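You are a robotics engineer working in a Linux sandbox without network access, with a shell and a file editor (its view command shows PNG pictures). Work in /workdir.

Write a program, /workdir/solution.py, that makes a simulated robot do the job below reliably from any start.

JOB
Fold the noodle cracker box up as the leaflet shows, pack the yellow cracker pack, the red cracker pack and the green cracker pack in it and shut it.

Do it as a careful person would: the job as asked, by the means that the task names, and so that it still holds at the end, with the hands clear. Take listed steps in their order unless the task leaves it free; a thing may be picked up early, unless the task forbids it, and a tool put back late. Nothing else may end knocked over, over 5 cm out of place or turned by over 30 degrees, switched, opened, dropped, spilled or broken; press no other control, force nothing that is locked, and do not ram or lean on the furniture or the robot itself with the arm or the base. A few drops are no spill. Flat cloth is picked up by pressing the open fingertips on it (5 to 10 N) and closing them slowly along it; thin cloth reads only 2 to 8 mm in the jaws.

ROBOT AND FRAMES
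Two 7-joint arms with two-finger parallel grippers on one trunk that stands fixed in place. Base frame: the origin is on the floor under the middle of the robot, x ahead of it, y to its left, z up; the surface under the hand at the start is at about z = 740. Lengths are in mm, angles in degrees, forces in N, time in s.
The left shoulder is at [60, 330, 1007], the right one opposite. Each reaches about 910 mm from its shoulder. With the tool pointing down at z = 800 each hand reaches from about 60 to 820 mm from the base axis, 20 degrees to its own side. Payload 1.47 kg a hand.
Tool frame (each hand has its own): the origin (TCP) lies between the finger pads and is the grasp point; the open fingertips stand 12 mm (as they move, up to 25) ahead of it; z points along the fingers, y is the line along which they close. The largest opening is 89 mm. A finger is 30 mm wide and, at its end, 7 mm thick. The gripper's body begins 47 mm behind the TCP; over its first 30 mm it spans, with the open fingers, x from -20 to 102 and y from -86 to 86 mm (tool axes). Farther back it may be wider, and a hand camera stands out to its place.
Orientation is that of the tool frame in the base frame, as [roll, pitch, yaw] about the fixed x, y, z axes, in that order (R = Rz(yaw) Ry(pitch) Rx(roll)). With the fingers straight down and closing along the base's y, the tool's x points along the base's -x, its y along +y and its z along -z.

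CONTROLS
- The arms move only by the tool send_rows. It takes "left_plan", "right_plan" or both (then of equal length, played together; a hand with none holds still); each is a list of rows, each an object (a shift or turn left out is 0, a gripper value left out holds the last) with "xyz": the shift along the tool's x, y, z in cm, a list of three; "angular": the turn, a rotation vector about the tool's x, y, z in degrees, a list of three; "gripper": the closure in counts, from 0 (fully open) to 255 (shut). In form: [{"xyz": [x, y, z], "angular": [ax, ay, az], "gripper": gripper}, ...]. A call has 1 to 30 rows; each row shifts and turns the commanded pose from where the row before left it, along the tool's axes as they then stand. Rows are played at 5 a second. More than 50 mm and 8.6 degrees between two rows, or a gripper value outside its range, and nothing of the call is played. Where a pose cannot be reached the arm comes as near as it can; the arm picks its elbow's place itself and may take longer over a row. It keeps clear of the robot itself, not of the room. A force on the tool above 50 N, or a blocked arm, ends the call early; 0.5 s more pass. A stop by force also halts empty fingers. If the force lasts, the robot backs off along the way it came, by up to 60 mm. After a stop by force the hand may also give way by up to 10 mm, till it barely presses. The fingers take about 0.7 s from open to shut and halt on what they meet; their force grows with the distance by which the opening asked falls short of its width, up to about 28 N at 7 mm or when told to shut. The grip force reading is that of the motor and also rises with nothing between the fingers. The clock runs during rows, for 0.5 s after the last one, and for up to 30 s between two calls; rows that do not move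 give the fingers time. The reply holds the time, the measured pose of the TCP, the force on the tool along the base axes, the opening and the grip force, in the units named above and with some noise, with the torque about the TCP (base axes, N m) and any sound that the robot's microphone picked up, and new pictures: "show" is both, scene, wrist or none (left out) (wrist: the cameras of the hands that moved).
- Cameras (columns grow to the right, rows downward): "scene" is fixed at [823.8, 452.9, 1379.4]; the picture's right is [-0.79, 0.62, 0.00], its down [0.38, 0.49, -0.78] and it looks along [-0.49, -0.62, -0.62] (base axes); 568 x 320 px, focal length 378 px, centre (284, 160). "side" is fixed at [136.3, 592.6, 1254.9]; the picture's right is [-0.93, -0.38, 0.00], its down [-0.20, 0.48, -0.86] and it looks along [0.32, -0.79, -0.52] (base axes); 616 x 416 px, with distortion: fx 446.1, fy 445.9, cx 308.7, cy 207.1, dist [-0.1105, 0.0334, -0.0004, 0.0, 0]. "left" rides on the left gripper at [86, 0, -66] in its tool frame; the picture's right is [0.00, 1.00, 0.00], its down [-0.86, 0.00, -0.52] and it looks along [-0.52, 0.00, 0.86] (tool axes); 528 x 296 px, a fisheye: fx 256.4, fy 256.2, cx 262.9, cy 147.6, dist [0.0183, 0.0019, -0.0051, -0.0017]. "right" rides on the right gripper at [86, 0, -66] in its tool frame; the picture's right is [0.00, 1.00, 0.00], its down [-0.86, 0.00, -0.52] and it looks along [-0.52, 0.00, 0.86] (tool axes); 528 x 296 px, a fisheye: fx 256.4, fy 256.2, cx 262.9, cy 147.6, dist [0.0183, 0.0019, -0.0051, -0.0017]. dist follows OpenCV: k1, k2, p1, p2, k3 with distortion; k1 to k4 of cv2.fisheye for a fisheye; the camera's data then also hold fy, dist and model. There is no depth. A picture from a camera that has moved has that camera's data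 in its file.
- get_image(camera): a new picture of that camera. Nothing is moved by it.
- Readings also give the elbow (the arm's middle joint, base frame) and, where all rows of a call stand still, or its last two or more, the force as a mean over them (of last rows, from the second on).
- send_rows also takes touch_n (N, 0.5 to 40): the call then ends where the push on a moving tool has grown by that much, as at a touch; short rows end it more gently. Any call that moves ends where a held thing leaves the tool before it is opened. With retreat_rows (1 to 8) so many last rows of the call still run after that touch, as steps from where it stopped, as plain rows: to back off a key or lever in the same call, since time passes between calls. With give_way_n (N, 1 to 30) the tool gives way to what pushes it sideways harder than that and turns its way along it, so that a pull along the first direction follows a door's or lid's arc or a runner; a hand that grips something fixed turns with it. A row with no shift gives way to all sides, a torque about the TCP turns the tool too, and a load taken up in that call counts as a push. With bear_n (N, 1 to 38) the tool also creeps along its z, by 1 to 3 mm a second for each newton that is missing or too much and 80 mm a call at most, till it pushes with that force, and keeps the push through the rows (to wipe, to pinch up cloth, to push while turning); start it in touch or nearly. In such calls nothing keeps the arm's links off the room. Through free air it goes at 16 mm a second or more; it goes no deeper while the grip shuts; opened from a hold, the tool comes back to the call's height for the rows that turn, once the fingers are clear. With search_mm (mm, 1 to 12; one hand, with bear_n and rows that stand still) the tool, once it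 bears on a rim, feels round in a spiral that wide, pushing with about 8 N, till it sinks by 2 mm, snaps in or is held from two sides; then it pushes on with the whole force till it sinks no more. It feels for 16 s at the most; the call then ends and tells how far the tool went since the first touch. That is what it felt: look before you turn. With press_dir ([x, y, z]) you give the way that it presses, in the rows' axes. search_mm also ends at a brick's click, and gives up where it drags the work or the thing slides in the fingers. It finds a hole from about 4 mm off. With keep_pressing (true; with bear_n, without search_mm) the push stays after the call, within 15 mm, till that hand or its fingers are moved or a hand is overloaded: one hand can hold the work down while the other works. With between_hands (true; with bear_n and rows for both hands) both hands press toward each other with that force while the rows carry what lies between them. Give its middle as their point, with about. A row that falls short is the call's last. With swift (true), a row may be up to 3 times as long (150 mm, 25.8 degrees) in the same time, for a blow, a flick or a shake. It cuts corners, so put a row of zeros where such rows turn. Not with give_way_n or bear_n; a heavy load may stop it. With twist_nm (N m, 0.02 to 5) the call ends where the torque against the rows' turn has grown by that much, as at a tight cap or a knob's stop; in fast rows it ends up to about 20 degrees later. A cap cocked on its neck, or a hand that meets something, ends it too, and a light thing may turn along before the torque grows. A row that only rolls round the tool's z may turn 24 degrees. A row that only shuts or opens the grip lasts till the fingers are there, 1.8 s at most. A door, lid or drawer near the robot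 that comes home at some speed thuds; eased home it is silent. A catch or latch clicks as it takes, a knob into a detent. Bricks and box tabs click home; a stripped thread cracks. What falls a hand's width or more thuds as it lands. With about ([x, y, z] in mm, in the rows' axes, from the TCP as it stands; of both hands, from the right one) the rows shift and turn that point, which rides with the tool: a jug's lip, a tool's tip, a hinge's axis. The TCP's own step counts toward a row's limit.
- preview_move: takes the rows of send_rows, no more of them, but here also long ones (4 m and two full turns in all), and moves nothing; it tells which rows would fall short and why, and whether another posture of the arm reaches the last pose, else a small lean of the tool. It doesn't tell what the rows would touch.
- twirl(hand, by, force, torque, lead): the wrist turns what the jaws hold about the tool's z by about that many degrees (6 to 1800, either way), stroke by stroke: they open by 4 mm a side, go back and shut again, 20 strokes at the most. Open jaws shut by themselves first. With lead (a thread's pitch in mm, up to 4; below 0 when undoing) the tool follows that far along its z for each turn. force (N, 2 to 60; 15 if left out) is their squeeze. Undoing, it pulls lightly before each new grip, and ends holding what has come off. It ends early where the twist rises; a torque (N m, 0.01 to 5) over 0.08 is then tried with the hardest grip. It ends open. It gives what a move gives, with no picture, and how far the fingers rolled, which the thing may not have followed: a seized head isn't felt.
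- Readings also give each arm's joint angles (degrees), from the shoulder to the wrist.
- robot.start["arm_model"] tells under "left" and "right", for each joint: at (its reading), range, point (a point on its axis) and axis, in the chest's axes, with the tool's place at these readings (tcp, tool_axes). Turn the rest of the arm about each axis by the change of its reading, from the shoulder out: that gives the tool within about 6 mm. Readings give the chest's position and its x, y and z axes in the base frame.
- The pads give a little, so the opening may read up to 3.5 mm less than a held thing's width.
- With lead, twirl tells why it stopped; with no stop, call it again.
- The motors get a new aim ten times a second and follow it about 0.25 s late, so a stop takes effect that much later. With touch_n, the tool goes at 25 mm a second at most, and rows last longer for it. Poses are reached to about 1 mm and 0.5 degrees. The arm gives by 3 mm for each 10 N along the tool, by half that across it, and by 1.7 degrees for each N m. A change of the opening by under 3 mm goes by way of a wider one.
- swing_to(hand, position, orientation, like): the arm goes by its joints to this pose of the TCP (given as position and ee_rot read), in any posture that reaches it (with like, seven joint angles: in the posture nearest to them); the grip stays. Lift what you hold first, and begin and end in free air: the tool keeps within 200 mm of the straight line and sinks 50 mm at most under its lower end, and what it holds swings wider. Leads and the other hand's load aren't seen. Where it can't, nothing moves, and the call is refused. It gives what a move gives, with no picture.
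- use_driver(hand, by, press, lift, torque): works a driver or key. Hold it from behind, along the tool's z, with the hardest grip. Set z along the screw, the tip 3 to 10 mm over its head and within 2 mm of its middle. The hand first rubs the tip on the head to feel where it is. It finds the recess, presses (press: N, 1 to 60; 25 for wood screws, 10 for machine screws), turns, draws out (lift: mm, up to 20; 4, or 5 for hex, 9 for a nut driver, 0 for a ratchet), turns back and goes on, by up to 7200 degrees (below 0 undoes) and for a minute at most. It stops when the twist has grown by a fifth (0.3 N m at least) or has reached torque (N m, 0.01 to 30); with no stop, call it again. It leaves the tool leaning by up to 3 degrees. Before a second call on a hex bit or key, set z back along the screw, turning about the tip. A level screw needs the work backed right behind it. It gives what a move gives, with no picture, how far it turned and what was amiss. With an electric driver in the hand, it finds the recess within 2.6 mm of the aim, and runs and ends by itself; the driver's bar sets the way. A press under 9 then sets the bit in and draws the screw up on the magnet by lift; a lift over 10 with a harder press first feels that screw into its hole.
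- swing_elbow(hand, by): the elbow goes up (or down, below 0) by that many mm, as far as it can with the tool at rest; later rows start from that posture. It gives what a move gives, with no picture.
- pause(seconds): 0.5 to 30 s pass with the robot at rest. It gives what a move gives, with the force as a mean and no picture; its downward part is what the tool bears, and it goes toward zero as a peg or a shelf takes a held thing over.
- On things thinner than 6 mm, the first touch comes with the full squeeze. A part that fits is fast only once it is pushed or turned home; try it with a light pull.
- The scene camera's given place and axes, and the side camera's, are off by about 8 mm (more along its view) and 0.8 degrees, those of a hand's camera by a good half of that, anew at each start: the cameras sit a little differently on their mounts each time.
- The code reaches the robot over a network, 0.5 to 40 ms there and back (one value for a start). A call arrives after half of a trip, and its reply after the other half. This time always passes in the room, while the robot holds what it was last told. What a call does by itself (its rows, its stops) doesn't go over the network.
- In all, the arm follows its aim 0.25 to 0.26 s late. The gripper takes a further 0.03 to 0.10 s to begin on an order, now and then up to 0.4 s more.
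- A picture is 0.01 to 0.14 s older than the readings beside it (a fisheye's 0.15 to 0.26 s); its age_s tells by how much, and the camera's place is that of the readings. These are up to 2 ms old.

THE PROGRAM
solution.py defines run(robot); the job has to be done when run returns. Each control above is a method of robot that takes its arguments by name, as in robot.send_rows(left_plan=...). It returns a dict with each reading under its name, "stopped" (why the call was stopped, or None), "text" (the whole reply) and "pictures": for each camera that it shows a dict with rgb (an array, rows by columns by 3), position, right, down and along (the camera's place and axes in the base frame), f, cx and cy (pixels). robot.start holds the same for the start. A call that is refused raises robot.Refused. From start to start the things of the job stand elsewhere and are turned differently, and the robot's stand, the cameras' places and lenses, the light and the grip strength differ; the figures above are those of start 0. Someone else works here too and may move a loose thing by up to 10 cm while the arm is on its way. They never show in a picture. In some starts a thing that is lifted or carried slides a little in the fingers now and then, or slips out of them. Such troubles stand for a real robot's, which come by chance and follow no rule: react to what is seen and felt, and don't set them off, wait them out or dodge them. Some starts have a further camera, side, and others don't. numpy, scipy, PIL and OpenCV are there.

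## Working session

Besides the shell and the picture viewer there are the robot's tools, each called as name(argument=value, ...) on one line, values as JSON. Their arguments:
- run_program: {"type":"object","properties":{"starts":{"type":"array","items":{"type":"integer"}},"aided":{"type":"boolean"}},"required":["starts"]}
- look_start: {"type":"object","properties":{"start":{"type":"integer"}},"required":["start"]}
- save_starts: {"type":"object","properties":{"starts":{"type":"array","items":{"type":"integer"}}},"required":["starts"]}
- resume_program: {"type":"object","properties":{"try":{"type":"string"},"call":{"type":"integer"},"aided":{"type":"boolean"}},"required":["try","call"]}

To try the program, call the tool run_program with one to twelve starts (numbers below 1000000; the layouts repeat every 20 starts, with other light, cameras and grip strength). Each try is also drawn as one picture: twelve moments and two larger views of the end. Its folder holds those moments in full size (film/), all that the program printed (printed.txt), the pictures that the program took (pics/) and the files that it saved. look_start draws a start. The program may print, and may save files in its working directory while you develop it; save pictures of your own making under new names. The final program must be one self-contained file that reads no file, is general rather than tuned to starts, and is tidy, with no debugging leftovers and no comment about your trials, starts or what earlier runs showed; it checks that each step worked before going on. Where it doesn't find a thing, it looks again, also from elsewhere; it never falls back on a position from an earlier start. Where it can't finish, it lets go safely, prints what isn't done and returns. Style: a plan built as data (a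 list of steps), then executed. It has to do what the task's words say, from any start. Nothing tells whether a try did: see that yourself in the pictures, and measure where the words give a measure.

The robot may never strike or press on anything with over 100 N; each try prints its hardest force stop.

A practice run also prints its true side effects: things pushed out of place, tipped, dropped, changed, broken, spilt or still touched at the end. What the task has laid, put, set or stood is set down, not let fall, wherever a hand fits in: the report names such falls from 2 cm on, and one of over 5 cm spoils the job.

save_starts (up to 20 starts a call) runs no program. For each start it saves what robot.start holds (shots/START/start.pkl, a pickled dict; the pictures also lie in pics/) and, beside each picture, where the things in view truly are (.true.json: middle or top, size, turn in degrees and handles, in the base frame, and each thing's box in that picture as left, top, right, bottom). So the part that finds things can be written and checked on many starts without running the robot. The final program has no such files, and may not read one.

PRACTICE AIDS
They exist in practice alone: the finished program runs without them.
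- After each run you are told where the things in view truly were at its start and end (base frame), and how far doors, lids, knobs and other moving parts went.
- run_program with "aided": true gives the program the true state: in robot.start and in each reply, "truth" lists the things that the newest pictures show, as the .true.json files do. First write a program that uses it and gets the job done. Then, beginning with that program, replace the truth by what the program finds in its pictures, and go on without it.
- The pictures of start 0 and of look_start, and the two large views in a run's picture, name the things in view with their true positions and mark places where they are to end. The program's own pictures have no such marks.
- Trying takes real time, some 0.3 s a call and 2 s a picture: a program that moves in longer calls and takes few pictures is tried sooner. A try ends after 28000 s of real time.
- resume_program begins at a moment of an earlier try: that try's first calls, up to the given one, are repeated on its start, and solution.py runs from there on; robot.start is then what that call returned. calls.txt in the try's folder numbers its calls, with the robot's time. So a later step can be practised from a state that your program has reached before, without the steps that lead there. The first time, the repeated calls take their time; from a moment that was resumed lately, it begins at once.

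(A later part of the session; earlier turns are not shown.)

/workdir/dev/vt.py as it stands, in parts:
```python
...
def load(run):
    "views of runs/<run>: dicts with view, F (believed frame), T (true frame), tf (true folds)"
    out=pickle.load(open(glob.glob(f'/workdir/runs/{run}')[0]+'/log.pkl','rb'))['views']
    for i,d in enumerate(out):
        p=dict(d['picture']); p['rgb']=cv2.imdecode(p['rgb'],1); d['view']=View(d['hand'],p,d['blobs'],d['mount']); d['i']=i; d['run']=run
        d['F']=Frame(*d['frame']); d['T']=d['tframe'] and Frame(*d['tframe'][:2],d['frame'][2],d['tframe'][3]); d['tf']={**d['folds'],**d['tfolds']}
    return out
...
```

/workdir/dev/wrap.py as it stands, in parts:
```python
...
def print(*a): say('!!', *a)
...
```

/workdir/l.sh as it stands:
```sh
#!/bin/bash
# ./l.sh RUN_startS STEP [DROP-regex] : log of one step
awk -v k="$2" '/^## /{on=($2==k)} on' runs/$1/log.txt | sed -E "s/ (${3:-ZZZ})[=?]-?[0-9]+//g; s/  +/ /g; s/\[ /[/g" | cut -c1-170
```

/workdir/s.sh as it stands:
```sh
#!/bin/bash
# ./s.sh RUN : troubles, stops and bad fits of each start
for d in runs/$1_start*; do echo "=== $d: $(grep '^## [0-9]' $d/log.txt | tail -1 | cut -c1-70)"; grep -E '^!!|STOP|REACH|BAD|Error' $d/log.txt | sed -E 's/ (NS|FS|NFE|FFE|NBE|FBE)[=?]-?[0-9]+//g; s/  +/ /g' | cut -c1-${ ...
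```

run_program(starts=[1,18,8,13,2,16], aided=true)

```text
start 1: the program ran to its end; ended at 142 s after 96 calls; force stops 2, the hardest at 78 N; side effects: none; picture: runs/050_start1/film.png
truly, at the start (base frame, mm): noodle cracker box middle [388.0, -211.0, 741.0], turned -177.0 degrees; yellow cracker pack middle [407.0, 53.0, 750.0], turned 23.0 degrees; noodle cracker box inside top [388.0, -213.0, 743.0], turned -177.0 degrees; red cracker pack middle [385.0, 191.0, 750.0], turned -15.0 degrees; green cracker pack middle [566.0, 61.0, 750.0], turned -132.0 degrees; bamboo slat middle [405.0, 292.0, 756.0], turned 0.0 degrees; dowel cap middle [550.0, 330.0, 749.0], turned 90.0 degrees; bamboo slat middle [405.0, 346.0, 756.0], turned 0.0 degrees; dowel cap middle [605.0, 330.0, 749.0], turned 90.0 degrees; dowel cap middle [550.0, 385.0, 749.0], turned 90.0 degrees; bamboo slat middle [405.0, 400.0, 756.0], turned 0.0 degrees; dowel cap middle [605.0, 385.0, 749.0], turned 90.0 degrees; bamboo slat middle [405.0, 454.0, 756.0], turned 0.0 degrees; noodle cracker box front wall middle [382.0, -101.0, 741.0], turned to -0.0 degrees (shut 90.0, open 0.0); noodle cracker box left side middle [513.0, -205.0, 741.0], turned to 0.0 degrees (shut 90.0, open 0.0); noodle cracker box wall top middle [380.0, -73.0, 741.0], turned to -0.0 degrees (shut 90.0, open 0.0)
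truly, at the end (base frame, mm): noodle cracker box middle [400.0, -213.0, 741.0], turned -176.0 degrees; yellow cracker pack middle [407.0, 53.0, 750.0], turned 23.0 degrees; noodle cracker box inside top [400.0, -214.0, 743.0], turned -176.0 degrees; red cracker pack middle [385.0, 191.0, 750.0], turned -15.0 degrees; green cracker pack middle [566.0, 61.0, 750.0], turned -132.0 degrees; noodle cracker box right side middle [300.0, -220.0, 766.0], turned to 92.0 degrees (shut 90.0, open 0.0); noodle cracker box left side middle [525.0, -204.0, 742.0], turned to 0.1 degrees (shut 90.0, open 0.0); noodle cracker box right back ear middle [291.0, -326.0, 766.0], turned to -37.6 degrees (shut 90.0, open 0.0); noodle cracker box left front ear middle [517.0, -92.0, 742.0], turned to 0.3 degrees (shut 90.0, open 0.0); noodle cracker box right front ear middle [274.0, -115.0, 766.0], turned to -37.6 degrees (shut 90.0, open 0.0); noodle cracker box back wall middle [408.0, -323.0, 742.0], turned to 0.0 degrees (shut 90.0, open 0.0); noodle cracker box front wall middle [392.0, -102.0, 742.0], turned to 0.2 degrees (shut 90.0, open 0.0); noodle cracker box wall top middle [390.0, -75.0, 742.0], turned to -0.0 degrees (shut 90.0, open 0.0); noodle cracker box left back ear middle [533.0, -314.0, 742.0], turned to 0.1 degrees (shut 90.0, open 0.0); noodle cracker box inner wall middle [388.0, -48.0, 742.0], turned to -0.0 degrees (shut 90.0, open 0.0); noodle cracker box lid middle [416.0, -428.0, 742.0], turned to -0.0 degrees (shut 90.0, open 0.0)
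truly, parts that move: noodle cracker box front wall turns from 90 (shut) to 0 (open) degrees: -0 at the start, -0 to 0.3 on the way, 0.2 at the end; noodle cracker box left side turns from 90 (shut) to 0 (open) degrees: 0 at the start, 0 to 0.1 on the way, 0.1 at the end; noodle cracker box wall top turns from 90 (shut) to 0 (open) degrees: -0 at the start, -0 to -0 on the way, -0 at the end; noodle cracker box left front ear turns from 90 (shut) to 0 (open) degrees: -0 at the start, -0 to 0.3 on the way, 0.3 at the end; noodle cracker box inner wall turns from 90 (shut) to 0 (open) degrees: -0 at the start, -0 to -0 on the way, -0 at the end; noodle cracker box back wall turns from 90 (shut) to 0 (open) degrees: -0 at the start, -0.5 to 0.1 on the way, 0 at the end; noodle cracker box left back ear turns from 90 (shut) to 0 (open) degrees: 0 at the start, 0 to 0.1 on the way, 0.1 at the end; noodle cracker box right side turns from 90 (shut) to 0 (open) degrees: 0 at the start, 0 to 158.1 on the way, 92 at the end

start 18: the program ran to its end; ended at 187 s after 127 calls; force stops 2, the hardest at 56 N; side effects: none; picture: runs/050_start18/film.png
truly, at the start (base frame, mm): noodle cracker box middle [442.0, -292.0, 741.0], turned 148.0 degrees; yellow cracker pack middle [344.0, 33.0, 750.0], turned 25.0 degrees; noodle cracker box inside top [441.0, -293.0, 743.0], turned 148.0 degrees; red cracker pack middle [386.0, 220.0, 750.0], turned 4.0 degrees; green cracker pack middle [566.0, -1.0, 750.0], turned -86.0 degrees; noodle cracker box left back ear middle [490.0, -451.0, 741.0], turned to 0.0 degrees (shut 90.0, open 0.0); noodle cracker box back wall middle [383.0, -386.0, 741.0], turned to -0.0 degrees (shut 90.0, open 0.0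); noodle cracker box left side middle [549.0, -358.0, 741.0], turned to 0.0 degrees (shut 90.0, open 0.0); noodle cracker box left lid wing middle [425.0, -539.0, 741.0], turned to 0.0 degrees (shut 90.0, open 0.0); noodle cracker box lid middle [328.0, -476.0, 741.0], turned to -0.0 degrees (shut 90.0, open 0.0); noodle cracker box left front ear middle [608.0, -262.0, 741.0], turned to -0.0 degrees (shut 90.0, open 0.0); noodle cracker box front wall middle [500.0, -197.0, 741.0], turned to -0.0 degrees (shut 90.0, open 0.0); noodle cracker box right back ear middle [277.0, -319.0, 741.0], turned to 0.0 degrees (shut 90.0, open 0.0); noodle cracker box right side middle [335.0, -226.0, 741.0], turned to 0.0 degrees (shut 90.0, open 0.0); noodle cracker box wall top middle [514.0, -174.0, 741.0], turned to -0.0 degrees (shut 90.0, open 0.0); noodle cracker box right lid wing middle [228.0, -417.0, 741.0], turned to 0.0 degrees (shut 90.0, open 0.0)
truly, at the end (base frame, mm): noodle cracker box middle [403.0, -239.0, 741.0], turned -174.0 degrees; yellow cracker pack middle [344.0, 33.0, 750.0], turned 25.0 degrees; noodle cracker box inside top [403.0, -241.0, 743.0], turned -174.0 degrees; red cracker pack middle [386.0, 220.0, 750.0], turned 4.0 degrees; green cracker pack middle [566.0, -1.0, 750.0], turned -86.0 degrees; noodle cracker box right side middle [303.0, -250.0, 766.0], turned to 91.6 degrees (shut 90.0, open 0.0); noodle cracker box left side middle [528.0, -227.0, 742.0], turned to 0.1 degrees (shut 90.0, open 0.0); noodle cracker box right back ear middle [298.0, -356.0, 766.0], turned to -34.4 degrees (shut 90.0, open 0.0); noodle cracker box left front ear middle [517.0, -115.0, 742.0], turned to 0.1 degrees (shut 90.0, open 0.0); noodle cracker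 box back wall middle [414.0, -350.0, 742.0], turned to 0.0 degrees (shut 90.0, open 0.0); noodle cracker box right front ear middle [276.0, -144.0, 766.0], turned to -34.4 degrees (shut 90.0, open 0.0); noodle cracker box front wall middle [392.0, -129.0, 742.0], turned to 0.1 degrees (shut 90.0, open 0.0); noodle cracker box left back ear middle [539.0, -336.0, 742.0], turned to 0.8 degrees (shut 90.0, open 0.0); noodle cracker box wall top middle [389.0, -102.0, 742.0], turned to 0.0 degrees (shut 90.0, open 0.0); noodle cracker box inner wall middle [387.0, -75.0, 742.0], turned to 0.0 degrees (shut 90.0, open 0.0); noodle cracker box lid middle [425.0, -455.0, 742.0], turned to -0.0 degrees (shut 90.0, open 0.0)
truly, parts that move: noodle cracker box left back ear turns from 90 (shut) to 0 (open) degrees: 0 at the start, 0 to 0.9 on the way, 0.8 at the end; noodle cracker box back wall turns from 90 (shut) to 0 (open) degrees: -0 at the start, -0.1 to 0.1 on the way, 0 at the end; noodle cracker box left side turns from 90 (shut) to 0 (open) degrees: 0 at the start, -0.1 to 0.1 on the way, 0.1 at the end; noodle cracker box left lid wing turns from 90 (shut) to 0 (open) degrees: 0 at the start, 0 to 0 on the way, 0 at the end; noodle cracker box lid turns from 90 (shut) to 0 (open) degrees: -0 at the start, -0.2 to 0.1 on the way, -0 at the end; noodle cracker box left front ear turns from 90 (shut) to 0 (open) degrees: -0 at the start, -0 to 0.1 on the way, 0.1 at the end; noodle cracker box front wall turns from 90 (shut) to 0 (open) degrees: -0 at the start, -0 to 0.1 on the way, 0.1 at the end; noodle cracker box right back ear turns from 90 (shut) to 0 (open) degrees: 0 at the start, -65.4 to 0.1 on the way, -34.4 at the end

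start 8: the program ran to its end; ended at 160 s after 111 calls; force stops 2, the hardest at 66 N; side effects: none; picture: runs/050_start8/film.png
truly, at the start (base frame, mm): noodle cracker box middle [500.0, -138.0, 741.0], turned -176.0 degrees; yellow cracker pack middle [308.0, 95.0, 750.0], turned -164.0 degrees; noodle cracker box inside top [500.0, -140.0, 743.0], turned -176.0 degrees; red cracker pack middle [255.0, 237.0, 750.0], turned -78.0 degrees; green cracker pack middle [452.0, 246.0, 750.0], turned -174.0 degrees; dowel cap middle [500.0, 380.0, 749.0], turned 90.0 degrees; noodle cracker box right side middle [374.0, -148.0, 741.0], turned to 0.0 degrees (shut 90.0, open 0.0); dowel cap middle [555.0, 380.0, 749.0], turned 90.0 degrees; dowel cap middle [500.0, 435.0, 749.0], turned 90.0 degrees; dowel cap middle [555.0, 435.0, 749.0], turned 90.0 degrees; noodle cracker box front wall middle [491.0, -28.0, 741.0], turned to -0.0 degrees (shut 90.0, open 0.0); noodle cracker box right front ear middle [366.0, -36.0, 741.0], turned to -0.0 degrees (shut 90.0, open 0.0); bamboo slat middle [355.0, 342.0, 756.0], turned 0.0 degrees; noodle cracker box back wall middle [508.0, -249.0, 741.0], turned to -0.0 degrees (shut 90.0, open 0.0); noodle cracker box right back ear middle [383.0, -258.0, 741.0], turned to 0.0 degrees (shut 90.0, open 0.0); bamboo slat middle [355.0, 396.0, 756.0], turned 0.0 degrees
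truly, at the end (base frame, mm): noodle cracker box middle [398.0, -162.0, 741.0], turned -174.0 degrees; yellow cracker pack middle [308.0, 95.0, 750.0], turned -164.0 degrees; noodle cracker box inside top [399.0, -164.0, 743.0], turned -174.0 degrees; red cracker pack middle [255.0, 237.0, 750.0], turned -78.0 degrees; green cracker pack middle [452.0, 246.0, 750.0], turned -174.0 degrees; noodle cracker box right side middle [299.0, -173.0, 766.0], turned to 92.6 degrees (shut 90.0, open 0.0); noodle cracker box left side middle [523.0, -149.0, 742.0], turned to 0.1 degrees (shut 90.0, open 0.0); noodle cracker box right back ear middle [293.0, -279.0, 766.0], turned to -38.3 degrees (shut 90.0, open 0.0); noodle cracker box left front ear middle [511.0, -37.0, 742.0], turned to 0.0 degrees (shut 90.0, open 0.0); noodle cracker box right front ear middle [269.0, -70.0, 766.0], turned to -38.3 degrees (shut 90.0, open 0.0); noodle cracker box back wall middle [411.0, -272.0, 742.0], turned to 0.0 degrees (shut 90.0, open 0.0); noodle cracker box front wall middle [386.0, -52.0, 742.0], turned to 0.1 degrees (shut 90.0, open 0.0); noodle cracker box wall top middle [383.0, -25.0, 742.0], turned to 0.3 degrees (shut 90.0, open 0.0); noodle cracker box left back ear middle [535.0, -258.0, 742.0], turned to 0.3 degrees (shut 90.0, open 0.0); noodle cracker box inner wall middle [380.0, 2.0, 742.0], turned to 0.3 degrees (shut 90.0, open 0.0); box leaflet middle [744.0, -19.0, 873.0], turned -88.0 degrees
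truly, parts that move: noodle cracker box right side turns from 90 (shut) to 0 (open) degrees: 0 at the start, 0 to 158.4 on the way, 92.6 at the end; noodle cracker box front wall turns from 90 (shut) to 0 (open) degrees: -0 at the start, -0 to 0.4 on the way, 0.1 at the end; noodle cracker box right front ear turns from 90 (shut) to 0 (open) degrees: -0 at the start, -70.7 to 0.5 on the way, -38.3 at the end; noodle cracker box back wall turns from 90 (shut) to 0 (open) degrees: -0 at the start, -0.1 to 0.1 on the way, 0 at the end; noodle cracker box right back ear turns from 90 (shut) to 0 (open) degrees: 0 at the start, -70.6 to 0.2 on the way, -38.3 at the end; noodle cracker box wall top turns from 90 (shut) to 0 (open) degrees: -0 at the start, -0 to 0.3 on the way, 0.3 at the end; noodle cracker box inner wall turns from 90 (shut) to 0 (open) degrees: -0 at the start, -0 to 0.3 on the way, 0.3 at the end; noodle cracker box left side turns from 90 (shut) to 0 (open) degrees: 0 at the start, 0 to 0.1 on the way, 0.1 at the end

start 13: the program ran to its end; ended at 167 s after 117 calls; force stops 2, the hardest at 65 N; side effects: none; picture: runs/050_start13/film.png
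truly, at the start (base frame, mm): noodle cracker box middle [404.0, -216.0, 741.0], turned -158.0 degrees; yellow cracker pack middle [351.0, 81.0, 750.0], turned 90.0 degrees; noodle cracker box inside top [404.0, -217.0, 743.0], turned -158.0 degrees; red cracker pack middle [474.0, 85.0, 750.0], turned -102.0 degrees; green cracker pack middle [282.0, 88.0, 750.0], turned -91.0 degrees; noodle cracker box back wall middle [446.0, -318.0, 741.0], turned to -0.0 degrees (shut 90.0, open 0.0); noodle cracker box front wall middle [362.0, -113.0, 741.0], turned to -0.0 degrees (shut 90.0, open 0.0); noodle cracker box left side middle [520.0, -168.0, 741.0], turned to 0.0 degrees (shut 90.0, open 0.0); noodle cracker box right side middle [288.0, -264.0, 741.0], turned to 0.0 degrees (shut 90.0, open 0.0); noodle cracker box wall top middle [351.0, -88.0, 741.0], turned to -0.0 degrees (shut 90.0, open 0.0); noodle cracker box left back ear middle [562.0, -270.0, 741.0], turned to 0.0 degrees (shut 90.0, open 0.0); noodle cracker box left front ear middle [477.0, -64.0, 741.0], turned to -0.0 degrees (shut 90.0, open 0.0); noodle cracker box inner wall middle [341.0, -63.0, 741.0], turned to -0.0 degrees (shut 90.0, open 0.0); noodle cracker box right back ear middle [330.0, -366.0, 741.0], turned to 0.0 degrees (shut 90.0, open 0.0); noodle cracker box right front ear middle [245.0, -160.0, 741.0], turned to -0.0 degrees (shut 90.0, open 0.0); bamboo slat middle [405.0, 192.0, 756.0], turned 0.0 degrees
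truly, at the end (base frame, mm): noodle cracker box middle [393.0, -214.0, 741.0], turned -173.0 degrees; yellow cracker pack middle [351.0, 81.0, 750.0], turned 90.0 degrees; noodle cracker box inside top [393.0, -216.0, 743.0], turned -173.0 degrees; red cracker pack middle [474.0, 85.0, 750.0], turned -102.0 degrees; green cracker pack middle [282.0, 88.0, 750.0], turned -91.0 degrees; noodle cracker box right side middle [293.0, -226.0, 766.0], turned to 92.6 degrees (shut 90.0, open 0.0); noodle cracker box left side middle [518.0, -200.0, 742.0], turned to 0.1 degrees (shut 90.0, open 0.0); noodle cracker box right back ear middle [289.0, -332.0, 766.0], turned to -38.4 degrees (shut 90.0, open 0.0); noodle cracker box left front ear middle [504.0, -88.0, 742.0], turned to 0.0 degrees (shut 90.0, open 0.0); noodle cracker box right front ear middle [263.0, -123.0, 766.0], turned to -38.3 degrees (shut 90.0, open 0.0); noodle cracker box back wall middle [406.0, -324.0, 742.0], turned to 0.1 degrees (shut 90.0, open 0.0); noodle cracker box front wall middle [380.0, -104.0, 742.0], turned to 0.1 degrees (shut 90.0, open 0.0); noodle cracker box wall top middle [377.0, -77.0, 742.0], turned to -0.1 degrees (shut 90.0, open 0.0); noodle cracker box left back ear middle [530.0, -309.0, 742.0], turned to 0.1 degrees (shut 90.0, open 0.0); noodle cracker box inner wall middle [374.0, -50.0, 742.0], turned to 0.1 degrees (shut 90.0, open 0.0); noodle cracker box lid middle [418.0, -429.0, 742.0], turned to -0.1 degrees (shut 90.0, open 0.0)
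truly, parts that move: noodle cracker box back wall turns from 90 (shut) to 0 (open) degrees: -0 at the start, -0 to 0.1 on the way, 0.1 at the end; noodle cracker box front wall turns from 90 (shut) to 0 (open) degrees: -0 at the start, -0 to 0.1 on the way, 0.1 at the end; noodle cracker box left side turns from 90 (shut) to 0 (open) degrees: 0 at the start, 0 to 0.1 on the way, 0.1 at the end; noodle cracker box right side turns from 90 (shut) to 0 (open) degrees: 0 at the start, 0 to 158.5 on the way, 92.6 at the end; noodle cracker box wall top turns from 90 (shut) to 0 (open) degrees: -0 at the start, -0.1 to -0 on the way, -0.1 at the end; noodle cracker box left back ear turns from 90 (shut) to 0 (open) degrees: 0 at the start, 0 to 0.1 on the way, 0.1 at the end; noodle cracker box left front ear turns from 90 (shut) to 0 (open) degrees: -0 at the start, -0 to -0 on the way, 0 at the end; noodle cracker box inner wall turns from 90 (shut) to 0 (open) degrees: -0 at the start, -0 to 0.2 on the way, 0.1 at the end

start 2: the program ran to its end; ended at 355 s after 257 calls; force stops 0; side effects: none; picture: runs/050_start2/film.png
truly, at the start (base frame, mm): noodle cracker box middle [431.0, -72.0, 741.0], turned -174.0 degrees; yellow cracker pack middle [332.0, 180.0, 750.0], turned -6.0 degrees; noodle cracker box inside top [431.0, -73.0, 743.0], turned -174.0 degrees; red cracker pack middle [356.0, 298.0, 750.0], turned -158.0 degrees; green cracker pack middle [537.0, 257.0, 750.0], turned 62.0 degrees; noodle cracker box back wall middle [443.0, -182.0, 741.0], turned to -0.0 degrees (shut 90.0, open 0.0); noodle cracker box left side middle [556.0, -58.0, 741.0], turned to 0.0 degrees (shut 90.0, open 0.0); noodle cracker box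 left back ear middle [567.0, -168.0, 741.0], turned to 0.0 degrees (shut 90.0, open 0.0); noodle cracker box right side middle [306.0, -85.0, 741.0], turned to 0.0 degrees (shut 90.0, open 0.0); noodle cracker box right back ear middle [318.0, -195.0, 741.0], turned to 0.0 degrees (shut 90.0, open 0.0); noodle cracker box front wall middle [419.0, 38.0, 741.0], turned to -0.0 degrees (shut 90.0, open 0.0); bamboo slat middle [405.0, 392.0, 756.0], turned 0.0 degrees; noodle cracker box lid middle [454.0, -287.0, 741.0], turned to 0.0 degrees (shut 90.0, open 0.0); bamboo slat middle [405.0, 446.0, 756.0], turned 0.0 degrees; noodle cracker box wall top middle [416.0, 66.0, 741.0], turned to -0.0 degrees (shut 90.0, open 0.0); box leaflet middle [712.0, -77.0, 873.0], turned -93.0 degrees
truly, at the end (base frame, mm): noodle cracker box middle [399.0, -100.0, 741.0], turned -173.0 degrees; yellow cracker pack middle [332.0, 180.0, 750.0], turned -6.0 degrees; noodle cracker box inside top [399.0, -102.0, 743.0], turned -173.0 degrees; red cracker pack middle [356.0, 298.0, 750.0], turned -158.0 degrees; green cracker pack middle [537.0, 257.0, 750.0], turned 62.0 degrees; noodle cracker box inner wall middle [386.0, -4.0, 797.0], turned to 81.3 degrees (shut 90.0, open 0.0); noodle cracker box wall top middle [384.0, 16.0, 783.0], turned to 18.0 degrees (shut 90.0, open 0.0); noodle cracker box left front ear middle [460.0, -8.0, 765.0], turned to 88.5 degrees (shut 90.0, open 0.0); noodle cracker box front wall middle [386.0, 0.0, 761.0], turned to 52.1 degrees (shut 90.0, open 0.0); noodle cracker box back wall middle [413.0, -210.0, 742.0], turned to 0.2 degrees (shut 90.0, open 0.0); noodle cracker box left side middle [499.0, -87.0, 766.0], turned to 90.6 degrees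 (shut 90.0, open 0.0); noodle cracker box left back ear middle [529.0, -189.0, 766.0], turned to -36.2 degrees (shut 90.0, open 0.0); noodle cracker box right front ear middle [317.0, -27.0, 765.0], turned to 89.4 degrees (shut 90.0, open 0.0); noodle cracker box right side middle [299.0, -113.0, 766.0], turned to 91.9 degrees (shut 90.0, open 0.0); noodle cracker box right back ear middle [297.0, -219.0, 766.0], turned to -37.4 degrees (shut 90.0, open 0.0); noodle cracker box lid middle [427.0, -315.0, 742.0], turned to -0.3 degrees (shut 90.0, open 0.0)
truly, parts that move: noodle cracker box back wall turns from 90 (shut) to 0 (open) degrees: -0 at the start, -0.5 to 0.9 on the way, 0.2 at the end; noodle cracker box left side turns from 90 (shut) to 0 (open) degrees: 0 at the start, 0 to 158.2 on the way, 90.6 at the end; noodle cracker box left back ear turns from 90 (shut) to 0 (open) degrees: 0 at the start, -69.7 to 0.2 on the way, -36.2 at the end; noodle cracker box right side turns from 90 (shut) to 0 (open) degrees: 0 at the start, 0 to 158 on the way, 91.9 at the end; noodle cracker box right back ear turns from 90 (shut) to 0 (open) degrees: 0 at the start, -69.3 to 0.4 on the way, -37.4 at the end; noodle cracker box front wall turns from 90 (shut) to 0 (open) degrees: -0 at the start, -0.2 to 90.7 on the way, 52.1 at the end; noodle cracker box lid turns from 90 (shut) to 0 (open) degrees: 0 at the start, -0.4 to 0 on the way, -0.3 at the end; noodle cracker box wall top turns from 90 (shut) to 0 (open) degrees: -0 at the start, -0.2 to 37.7 on the way, 18 at the end

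start 16: the program ran to its end; ended at 165 s after 114 calls; force stops 2, the hardest at 62 N; side effects: none; picture: runs/050_start16/film.png
truly, at the start (base frame, mm): noodle cracker box middle [454.0, -158.0, 741.0], turned -159.0 degrees; yellow cracker pack middle [389.0, 67.0, 750.0], turned -162.0 degrees; noodle cracker box inside top [455.0, -160.0, 743.0], turned -159.0 degrees; red cracker pack middle [371.0, 185.0, 750.0], turned 14.0 degrees; green cracker pack middle [663.0, 72.0, 750.0], turned -121.0 degrees; box leaflet middle [764.0, -267.0, 873.0], turned -81.0 degrees; noodle cracker box lid middle [531.0, -361.0, 741.0], turned to 0.0 degrees (shut 90.0, open 0.0); noodle cracker box left lid wing middle [640.0, -323.0, 741.0], turned to 0.0 degrees (shut 90.0, open 0.0); noodle cracker box back wall middle [493.0, -262.0, 741.0], turned to -0.0 degrees (shut 90.0, open 0.0); noodle cracker box left back ear middle [611.0, -218.0, 741.0], turned to 0.0 degrees (shut 90.0, open 0.0); noodle cracker box lid flap middle [566.0, -456.0, 741.0], turned to 0.0 degrees (shut 90.0, open 0.0); noodle cracker box right lid wing middle [423.0, -405.0, 741.0], turned to 0.0 degrees (shut 90.0, open 0.0); noodle cracker box right back ear middle [376.0, -306.0, 741.0], turned to 0.0 degrees (shut 90.0, open 0.0); noodle cracker box left side middle [572.0, -114.0, 741.0], turned to 0.0 degrees (shut 90.0, open 0.0); bamboo slat middle [405.0, 292.0, 756.0], turned 0.0 degrees; bamboo slat middle [405.0, 346.0, 756.0], turned 0.0 degrees
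truly, at the end (base frame, mm): noodle cracker box middle [401.0, -200.0, 741.0], turned -175.0 degrees; yellow cracker pack middle [389.0, 67.0, 750.0], turned -162.0 degrees; noodle cracker box inside top [401.0, -201.0, 743.0], turned -175.0 degrees; red cracker pack middle [371.0, 185.0, 750.0], turned 14.0 degrees; green cracker pack middle [663.0, 72.0, 750.0], turned -121.0 degrees; noodle cracker box right side middle [301.0, -208.0, 766.0], turned to 92.2 degrees (shut 90.0, open 0.0); noodle cracker box left side middle [527.0, -190.0, 742.0], turned to 0.1 degrees (shut 90.0, open 0.0); noodle cracker box right back ear middle [293.0, -313.0, 766.0], turned to -37.7 degrees (shut 90.0, open 0.0); noodle cracker box left front ear middle [517.0, -77.0, 742.0], turned to 0.0 degrees (shut 90.0, open 0.0); noodle cracker box right front ear middle [275.0, -103.0, 766.0], turned to -37.6 degrees (shut 90.0, open 0.0); noodle cracker box back wall middle [410.0, -310.0, 741.0], turned to 0.0 degrees (shut 90.0, open 0.0); noodle cracker box front wall middle [392.0, -89.0, 742.0], turned to 0.0 degrees (shut 90.0, open 0.0); noodle cracker box wall top middle [390.0, -62.0, 742.0], turned to -0.0 degrees (shut 90.0, open 0.0); noodle cracker box left back ear middle [535.0, -299.0, 742.0], turned to 0.4 degrees (shut 90.0, open 0.0); noodle cracker box inner wall middle [388.0, -35.0, 742.0], turned to -0.0 degrees (shut 90.0, open 0.0); noodle cracker box lid middle [419.0, -415.0, 741.0], turned to -0.0 degrees (shut 90.0, open 0.0)
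truly, parts that move: noodle cracker box lid turns from 90 (shut) to 0 (open) degrees: 0 at the start, -0.1 to 0 on the way, -0 at the end; noodle cracker box left lid wing turns from 90 (shut) to 0 (open) degrees: 0 at the start, 0 to 0 on the way, 0 at the end; noodle cracker box back wall turns from 90 (shut) to 0 (open) degrees: -0 at the start, -0 to 0.1 on the way, 0 at the end; noodle cracker box left back ear turns from 90 (shut) to 0 (open) degrees: 0 at the start, 0 to 0.4 on the way, 0.4 at the end; noodle cracker box lid flap turns from 90 (shut) to 0 (open) degrees: 0 at the start, 0 to 0 on the way, -0 at the end; noodle cracker box right lid wing turns from 90 (shut) to 0 (open) degrees: 0 at the start, 0 to 0 on the way, 0 at the end; noodle cracker box right back ear turns from 90 (shut) to 0 (open) degrees: 0 at the start, -69.6 to 0 on the way, -37.7 at the end; noodle cracker box left side turns from 90 (shut) to 0 (open) degrees: 0 at the start, 0 to 0.1 on the way, 0.1 at the end
```

```bash
cd /workdir && ./s.sh 050 && ./l.sh 050_start1 4 | tail -22
```

```text
=== runs/050_start1: ## 4 fold up the far side call 71 t 103 frame [ 395. -213.  740.] 4.0 
 19 29 raise_elbow:699 L[ -0.8 131.1 150.5] F[-0.3 0.3 0.1] w0 box[0.5 2.4]-0 REACH left row 1
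 29 46 raise_elbow:699 L[ -0.4 129.6 150.8] F[-0.1 -0.3 0.5] w0 box[0.5 2.4]-0 REACH left row 1
 31 49 raise_elbow:699 L[ -0.4 129.6 149.7] F[-0.4 0.4 -0.3] w0 box[ 0.7 -0.9]-0 REACH left row 1
 39 64 raise_elbow:699 R[-126.8 32.7 125.7] F[-0.1 -0.6 0.1] w70 box[ 0.7 -1.9]-0 REACH rightrow 1
 V12 r share 0.60 n131 0.3s doubt[0.3 1.3 0.2] err[1.2 0.7]0.5 NFE-41(-38) NS*100(92)! BAD
 80 120 keep_pressi:707 R[-47.5 -5.1 4.9] F[-0.8 0.3 3. ] w0 box[ 3. -0.2]0 STOP row 4 (right hand): the force on the tool passed its limit 
!! Could not fold up the far side: the holding hand is not in its place.
 93 139 keep_pressi:707 R[-47. -4.5 4.7] F[-0.9 -2. 6.2] w0 box[ 3.6 -0.3]-0 STOP row 4 (right hand): the force on the tool passed its limit 
!! Could not fold up the far side: the holding hand is not in its place.
!! Not done: fold up the far side; turn in the far front ear; turn in the near front ear; crease the inner wall; raise the front wall; fold the inner wall over the ears and lock its tabs; mo
=== runs/050_start13: ## 4 fold up the far side call 86 t 122 frame [ 388.5 -217.   740. ] 6
 32 45 raise_elbow:699 L[ 0.7 130.4 149.5] F[-0.1 0.1 0.7] w0 box[-1.9 -7.4]-0 lq[-84 -15 133] REACH left row 1
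 42 64 raise_elbow:699 L[ 1.1 130.9 149.7] F[-0.3 -0.2 0.4] w0 box[-1.9 -7.4]-0 lq[-80 -16 128] REACH left row 1
 44 67 raise_elbow:699 L[ -0.4 129.3 149.8] F[-0.5 0.7 -0.3] w0 box[-0. -0.5]-0 lq[-97 -14 148] REACH left row 1
 52 81 raise_elbow:699 R[-126. 32.8 125.1] F[-0.7 0.5 -0.5] w70 box[ 1. -0.6]-0 REACH rightrow 1
 90 129 raise_elbow:699 L[ -0.1 130.7 151. ] F[ 0.1 0.1 -0.1] w0 box[-0.2 3.1]1 lq[-92 -16 142] REACH left row 1
 96 140 keep_pressi:707 R[-46.7 -5.9 4.7] F[-1.6 -1.4 3.7] w0 box[2.8 2.7]1 STOP row 4 (right hand): the force on the tool passed its limit 
 98 142 raise_elbow:699 L[125.8 32.7 125.6] F[-0.3 -0.4 0.2] w70 box[2.8 2.7]1 lq[-116 -50 151] REACH left row 1
!! Could not fold up the far side: the holding hand is not in its place.
102 148 raise_elbow:699 L[ -0.4 130.2 148.8] F[ 0.6 -0.5 0.5] w0 box[0.3 1.6]1 lq[-100 -15 150] REACH left row 1
104 150 raise_elbow:699 L[ 29.7 79.2 189.2] F[-0.1 -0.1 -0.4] w60 box[0.3 1.6]1 lj3=173.4 lq[-122 -23 173] REACH left row 1
107 152 raise_elbow:699 L[ 2.1 128.5 149.9] F[ 0.4 0.4 -1. ] w0 box[0.9 0.6]1 lq[-110 -14 162] REACH left row 1
113 163 keep_pressi:707 R[-47.5 -4.9 4.7] F[-0.1 -1. 2. ] w0 box[2.8 0.4]1 STOP row 4 (right hand): the force on the tool passed its limit 
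115 165 raise_elbow:699 L[127. 33.1 124.8] F[0.5 0.1 0.1] w70 box[2.8 0.4]1 lq[-124 -47 166] REACH left row 1
!! Could not fold up the far side: the holding hand is not in its place.
!! Not done: fold up the far side; turn in the far front ear; turn in the near front ear; crease the inner wall; raise the front wall; fold the inner wall over the ears and lock its tabs; mo
=== runs/050_start16: ## 4 fold up the far side call 89 t 126 frame [ 398.3 -201.8  740. ] 4
 39 54 raise_elbow:699 L[ -0.6 130.1 150.7] F[-0.5 -0.7 -1.3] w0 box[ 2.8 -0.4]-0 REACH left row 1
 57 87 raise_elbow:699 R[-126.5 32.4 125.7] F[-0.4 0.2 0.6] w70 box[ 0.3 -1. ]-0 REACH rightrow 1
 98 143 keep_pressi:707 R[-46.7 -5.6 4.6] F[-0.3 -0.1 2.7] w0 box[0.8 1.8]1 STOP row 4 (right hand): the force on the tool passed its limit 
!! Could not fold up the far side: the holding hand is not in its place.
111 163 keep_pressi:707 R[-47.9 -5. 4.6] F[-1.8 -0.7 5.1] w0 box[ 1. -0.9]0 STOP row 4 (right hand): the force on the tool passed its limit 
!! Could not fold up the far side: the holding hand is not in its place.
!! Not done: fold up the far side; turn in the far front ear; turn in the near front ear; crease the inner wall; raise the front wall; fold the inner wall over the ears and lock its tabs; mo
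=== runs/050_start18: ## 4 fold up the far side call 99 t 145 frame [ 397.2 -240.5  740. ] 5
 65 103 raise_elbow:699 R[-126.5 34.1 125.6] F[-0.3 -0.7 -0.3] w70 box[-0.2 -0.4]1 REACH rightrow 1
103 152 raise_elbow:699 R[ -18.6 -219.4 149.9] F[-0.8 -0.2 0.3] w0 box[-1.2 0.6]1 REACH rightrow 1
109 164 keep_pressi:707 R[-46.3 -4.9 4.8] F[-0.4 1.4 2.1] w0 box[1.8 0.3]1 STOP row 4 (right hand): the force on the tool passed its limit 
!! Could not fold up the far side: the holding hand is not in its place.
114 171 raise_elbow:699 R[ -18. -222.2 148.7] F[ 0.6 -0.2 -0.1] w0 box[-0.7 -2.9]0 REACH rightrow 1
118 174 raise_elbow:699 R[ -19.8 -219.6 149.8] F[-1.1 0.1 0.4] w0 box[-0.1 1.2]0 REACH rightrow 1
124 185 keep_pressi:707 R[-45.9 -4.9 4.8] F[-1.1 -0.5 3.7] w0 box[4. 1.8]0 STOP row 4 (right hand): the force on the tool passed its limit 
!! Could not fold up the far side: the holding hand is not in its place.
!! Not done: fold up the far side; turn in the far front ear; turn in the near front ear; crease the inner wall; raise the front wall; fold the inner wall over the ears and lock its tabs; mo
=== runs/050_start2: ## 9 fold the inner wall over the ears and lock its tabs call 201 t 27
 35 44 raise_elbow:699 L[ 0. 130.6 149.8] F[-0.5 0.1 -1. ] w0 box[-2.8 -6.3]0 lq[ 4 -4 38] REACH left row 1
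 53 76 raise_elbow:699 R[-127. 33.5 125.6] F[ 0.1 0.1 -0.1] w69 box[-0.3 -0.6]0 rq[ 17 -27 35] REACH rightrow 1
 70 93 raise_elbow:699 R[-125.7 33.2 124.4] F[-0.5 -0.1 0.2] w70 box[ 6.8 -1.8]1 REACH rightrow 1
 87 118 raise_elbow:699 R[-126.7 32.7 125.2] F[0.2 0.5 0.2] w70 box[-0.4 -1.6]0 REACH rightrow 1
 V24 l share 0.84 n142 0.3s doubt[0.7 0.3 0.2] err[-0.3 2.9]1.0 FFE89(88) IW*92(76)! NFE93(89) NS87(88) BAD
216 303 roll_inner_:1225 L[39.6 74.7 35.9] F[-0.1 1.2 -0.1] w33 box[-2.7 -0.6]-1 FW=84 WT=5 IW=121 STOP row 3 (left hand): the held thing left the tool; the comman
219 307 roll_inner_:1225 L[40.5 75.2 23.3] F[ 0.1 -0.5 1.6] w24 box[-2.7 -0.6]-1 FW=90 WT=9 IW=139 STOP row 2 (left hand): the held thing left the tool; the comman
!! Could not fold the inner wall over the ears and lock its tabs: the inner wall does not close on the ears.
 V28 l share 0.92 n297 0.1s doubt[0.4 0.5 0.1] err[ 2. -1.4]0.6 FBE-36 FS89(90) FW41(52)! NBE-43(-38) NS69 WT60(10)! BAD
 V29 l share 0.86 n182 0.3s doubt[0.4 1. 0.1] err[ 1.4 -1.1]0.6 FBE-36(-36) FS89(90) FW*47(52) NS89(92) WT35(10)! BAD
!! Could not fold the inner wall over the ears and lock its tabs: the inner wall does not close on the ears.
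!! Not done: fold the inner wall over the ears and lock its tabs; move the box to where both hands reach the lid; turn in the near back ear; turn in the far back ear; crease the far wing; cr
=== runs/050_start8: ## 4 fold up the far side call 86 t 122 frame [ 397.1 -163.2  740. ] 6
 33 49 raise_elbow:699 L[ -0.2 129.8 150.6] F[ 0.6 -0.1 0.4] w0 box[1.5 3.9]-0 lq[10 7 41] REACH left row 1
 43 67 raise_elbow:699 L[ -0.5 129.6 150.5] F[-0.3 -0.8 -0.1] w0 box[1.5 3.9]-0 REACH left row 1
 45 69 raise_elbow:699 L[ 0.2 129.9 149.8] F[-0.6 0.2 0.1] w0 box[-0.8 -0.3]-0 REACH left row 1
 53 83 raise_elbow:699 R[-127. 34.1 124.6] F[-0.8 -0.8 0.1] w70 box[ 0.1 -1.4]-0 REACH rightrow 1
 69 98 raise_elbow:699 R[-126.6 33.3 124.6] F[-0.5 1.1 0. ] w70 box[ 5.2 -1.1]1 REACH rightrow 1
 95 139 keep_pressi:707 R[-48. -4.3 4.7] F[0.1 2.2 2.8] w0 box[-0.1 0.2]-0 STOP row 4 (right hand): the force on the tool passed its limit 
!! Could not fold up the far side: the holding hand is not in its place.
108 158 keep_pressi:707 R[-47.9 -4.6 4.7] F[-0.4 1.6 2.6] w0 box[ 0.5 -0.7]-0 STOP row 4 (right hand): the force on the tool passed its limit 
!! Could not fold up the far side: the holding hand is not in its place.
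!! Not done: fold up the far side; turn in the far front ear; turn in the near front ear; crease the inner wall; raise the front wall; fold the inner wall over the ears and lock its tabs; mo
 78 118 hold_down:993 R[-49. -4. 10.8] F[-0. -0.2 -0. ] w0 box[0. 0.]0 NS=92 NFE=-38 NBE=-38
 79 119 hold_down:993 R[-50.4 -5.1 10.8] F[-0.3 0.1 0.3] w0 box[0. 0.]0 NS=92 NFE=-38 NBE=-38
 80 120 keep_pressi:707 R[-47.5 -5.1 4.9] F[-0.8 0.3 3. ] w0 box[3. -0.2]0 NS=92 NFE=-38 NBE=-38 STOP row 4 (right hand): the force on the tool passed its limit 
 81 121 find_box:918 L[126. 32.6 125.1] F[0.6 -0.3 -0.6] w70 box[3. -0.2]0 NS=92 NFE=-38 NBE=-38
 V13 l share 0.85 n138 0.1s doubt[0.2 1. 0.1] err[0.1 -1.8]0.4 NFE-42(-38) NS88(92)
!! Could not fold up the far side: the holding hand is not in its place.
 83 122 let_go:969 R[-52.2 -3.4 100.5] F[-0.2 -0.5 -0.3] w0 box[-0.1 1.8]-0 NS=92 NFE=-38 NBE=-38
 84 126 clear_hands:978 L[0.6 130.6 149.1] F[-0.7 0.2 0.1] w0 R[-18.5 -219.1 149.9] F[0.2 -0.1 -0.5] w0 box[-0.1 1.8]-0 NS?92 NFE=-38 NBE=-38
 85 128 find_box:918 L[29.7 79.9 189.6] F[-0.2 0.3 0.5] w60 box[-0.1 1.8]-0 NS?92 NFE=-38 NBE=-38
 V14 l share 0.87 n232 0.1s doubt[0.3 0.4 0.1] err[-1.6 0.1]0.5 NFE-39(-38) NS91
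 87 129 clear_hands:978 L[0.3 130.8 149.5] F[-0.5 1. 0. ] w0 R[-19.6 -220.1 150.2] F[-0.2 1.2 -0.7] w0 box[1.6 -0.1]-0 NS?92 NFE=-38 NBE=-38
 88 132 hold_down:988 L[126.9 32.1 125.4] F[0.5 0.2 -0.4] w70 box[1.6 -0.1]-0 NS?92 NFE?-38 NBE=-38
 89 134 hold_down:991 R[-51. -4.6 64.5] F[-0.5 -0.1 0. ] w0 box[1.6 -0.1]-0 NS=92 NFE=-38 NBE=-38
 90 136 hold_down:992 R[-49.9 -6.8 10.2] F[-0.5 -1. -0.3] w0 box[1.6 -0.1]-0 NS=92 NFE=-38 NBE=-38
 91 137 hold_down:993 R[-50.2 -6.8 10.1] F[0. 0.3 0. ] w0 box[1.6 -0.1]-0 NS=92 NFE=-38 NBE=-38
 92 138 hold_down:993 R[-49.9 -4.5 11.3] F[0.7 -0.4 0. ] w0 box[1.6 -0.1]-0 NS=92 NFE=-38 NBE=-38
 93 139 keep_pressi:707 R[-47. -4.5 4.7] F[-0.9 -2. 6.2] w0 box[3.6 -0.3]-0 NS=92 NFE=-38 NBE=-38 STOP row 4 (right hand): the force on the tool passed its limit 
 94 140 find_box:918 L[125.4 33.1 125.8] F[-0.1 0.8 -0.1] w70 box[3.6 -0.3]-0 NS=92 NFE=-38 NBE=-38
 V15 l share 0.84 n141 0.1s doubt[0.2 0.9 0.1] err[0.2 0.2]0.4 NFE-41(-38) NS90(92)
!! Could not fold up the far side: the holding hand is not in its place.
 96 142 let_go:969 R[-52.2 -4.2 101.6] F[0.1 -0.2 -0.2] w0 box[-0.2 -0.2]-0 NS=92 NFE=-38 NBE=-38
!! Not done: fold up the far side; turn in the far front ear; turn in the near front ear; crease the inner wall; raise the front wall; fold the inner wall over the ears a
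```

```bash
cd /workdir && ls runs/050_start1; sed -n 76,82p runs/050_start1/calls.txt | cut -c1-300; grep -n 'lq' runs/050_start13/log.txt | head -8 | cut -c1-200; python3 - <<'E'
import pickle
for r in ('049','050'):
  for s in (1,8,13,16,2,18):
    try: d=pickle.load(open(f'runs/{r}_start{s}/log.pkl','rb'))
    except: continue
    print(r,s,[(k,[round(x) for x in v['q']]) for k,v in d['states'].items() if k in (4,5,6)])
E
grep -h 'keep_pressi' runs/049_start*/log.txt | cut -c1-90 | head -30
```

```text
calls.txt
film
film.png
log.pkl
log.txt
pics
printed.txt
solution.py
76 114.4 s send_rows
77 117.0 s send_rows
78 118.0 s send_rows
79 118.7 s send_rows
80 120.1 s send_rows
81 121.0 s send_rows
82 121.0 s get_image
13:  9   14 slide_blank:1052 L[-124.   159.7  103.1] F[-1.1  0.8 -0.8] w0 R[ 148.7 -163.9  103.1] F[-0.1 -0.8 -0.3] w0 box[ 6.7 -3.9]-0  lq[-41 -25 107]
14: 10   16 slide_blank:1053 L[-123.8  160.2    6.9] F[0.9 0.4 0.4] w0 R[ 150.8 -162.9   10.4] F[ 0.2 -0.4 -0.1] w0 box[ 6.7 -3.9]-0  lq[-54 -35 123]
15: 11   17 slide_blank:1056 L[-123.2  159.2    3.7] F[-0.  -0.1  0.3] w0 R[ 145.4 -165.3    3.5] F[-0.2 -0.5 -0.5] w0 box[ 6.7 -3.9]-0  lq[-54 -36 124]
16: 12   18 slide_blank:1056 L[-122.5  159.7    1.4] F[ 0.4  0.5 -0.8] w0 R[ 145.8 -165.5    0.1] F[-0.5 -1.1 -0.7] w0 box[ 6.7 -3.9]-0  lq[-55 -36 124]
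17: 13   19 slide_blank:1056 L[-122.4  159.9   -1.2] F[ 0.   1.2 -0.7] w0 R[ 145.3 -165.4   -0.1] F[ 1.  -0.6  1.5] w0 box[ 6.7 -3.9]-0  lq[-56 -36 125]
18: 14   20 slide_blank:1056 L[-122.5  159.8    1. ] F[0.5 0.5 0.5] w0 R[ 145.2 -165.4   -0.2] F[-0.4  1.2  6.1] w0 box[ 6.7 -3.9]-0  lq[-56 -35 125]
19: 15   22 slide_blank:1065 L[-111.6  147.9    2.7] F[-1.1  0.8  2.5] w0 R[ 124.5 -156.1   -0. ] F[ 3.8 -2.9  4.4] w0 box[-0.3  0.1]-1  lq[-58 -37 125]
20: 16   24 slide_blank:1073 L[-110.8  146.9    2.7] F[ 0.1 -1.4  4.4] w0 R[ 125.6 -153.8   -0.1] F[3.5 1.1 6.2] w0 box[-4.1 -1.4]1  lq[-60 -31 125]
049 1 [(4, [7, -44, 29, 164, 23, 59, 101]), (5, [16, -7, 12, 170, 46, 6, 68]), (6, [-5, 4, 11, 151, 25, 26, 66])]
049 8 [(4, [7, -39, 36, 160, 25, 56, 106]), (5, [10, -4, 26, 167, 39, 5, 82]), (6, [-4, 6, 17, 150, 25, 24, 74])]
049 13 [(4, [8, -46, 27, 165, 22, 59, 102]), (5, [21, -8, 5, 171, 42, 7, 70]), (6, [0, 4, 6, 151, 26, 27, 63])]
049 16 [(4, [6, -43, 31, 163, 24, 58, 101]), (5, [13, -6, 17, 169, 47, 6, 68]), (6, [-7, 6, 14, 150, 24, 26, 68])]
049 2 []
049 18 []
050 1 [(4, [21, -36, 14, 162, 10, 58, 112])]
050 8 [(4, [32, -33, 11, 161, 7, 52, 121])]
050 13 [(4, [19, -38, 15, 162, 10, 61, 110])]
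050 16 [(4, [20, -37, 17, 162, 12, 56, 113])]
050 2 [(4, [42, -22, 9, 153, 4, 49, 131]), (5, [42, 1, -2, 162, 17, 3, 107]), (6, [34, 9, -11, 146, 32, 25, 78])]
050 18 [(4, [21, -37, 7, 162, 5, 62, 109])]
 34   56 keep_pressi:684  L[55.3 66.   4.3] F[-3.1  3.6 23.8] w0 box[ 1.3 -1.3]-0 
104  139 keep_pressi:684  R[-49.4  -5.4   4.2] F[-2.1  0.6 22.1] w0 box[-0.9 -1.3]0 NS=92 
148  196 keep_pressi:684  R[ 15.6 -58.4   5.3] F[-4.8  0.6 23.9] w0 box[ 1.  -0.2]-1 NS=92
256  348 keep_pressi:684  R[ 16.6 -58.5   5.4] F[-3.3  1.7 24.2] w0 box[-0.4 -1.8]-1 NS=90
 48   72 keep_pressi:684  L[55.9 67.3  4.5] F[-4.6  2.1 23.2] w0 box[ 0.4 -0.6]-0 NFE=1
 89  130 keep_pressi:684  R[-50.4  -4.7   4.6] F[-2.4  1.1 20.6] w0 box[1.4 3.3]-0 NS=92 N
134  222 keep_pressi:684  R[ 16.3 -58.4   5.3] F[-3.7  2.3 23.8] w0 box[-0.2 -1.1]-0 NS=92
242  386 keep_pressi:684  R[ 15.2 -58.1   5.2] F[-5.2  2.4 23.9] w0 box[0.4 0.6]-0 NS=90 F
 54   84 keep_pressi:684  L[56.1 66.2  4.4] F[-3.8  4.1 23.1] w0 box[ 0.2 -0.9]-0 
 97  141 keep_pressi:684  R[-49.5  -4.3   4.4] F[-3.8  2.5 23.5] w0 box[-1.   0.8]1 NS=92 
141  199 keep_pressi:684  R[ 16.4 -58.3   5.1] F[-3.7  1.9 24. ] w0 box[0.1 0.1]-0 NS=92 F
 47   79 keep_pressi:684  L[56.5 65.9  4.5] F[-3.4  4.2 23.5] w0 box[ 0.1 -1.7]-0 
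 47   77 keep_pressi:684  L[56.6 66.7  4.4] F[-3.1  2.9 23.8] w0 box[-0.6 -0.7]0 
 90  135 keep_pressi:684  R[-50.   -4.8   4.5] F[-4.1  3.8 23.6] w0 box[-0.7  0.9]0 NS=92 
135  193 keep_pressi:684  R[ 15.9 -57.7   5.3] F[-4.7  2.9 23.8] w0 box[ 1.1 -3.1]-0 NS=92
289  429 keep_pressi:684  L[ -29.7 -177.     5.4] F[-2.6  5.8 24. ] w0 box[-0.7 -0.2]1 WT=
330  480 keep_pressi:684  L[  31.3 -177.4    5.3] F[-3.1  6.5 23.8] w0 box[-2.4 -2.2]0 WT?
371  533 keep_pressi:684  L[   1.1 -186.8    5.3] F[-2.5  4.1 23.5] w0 box[-4.   1.9]-0 WT
```

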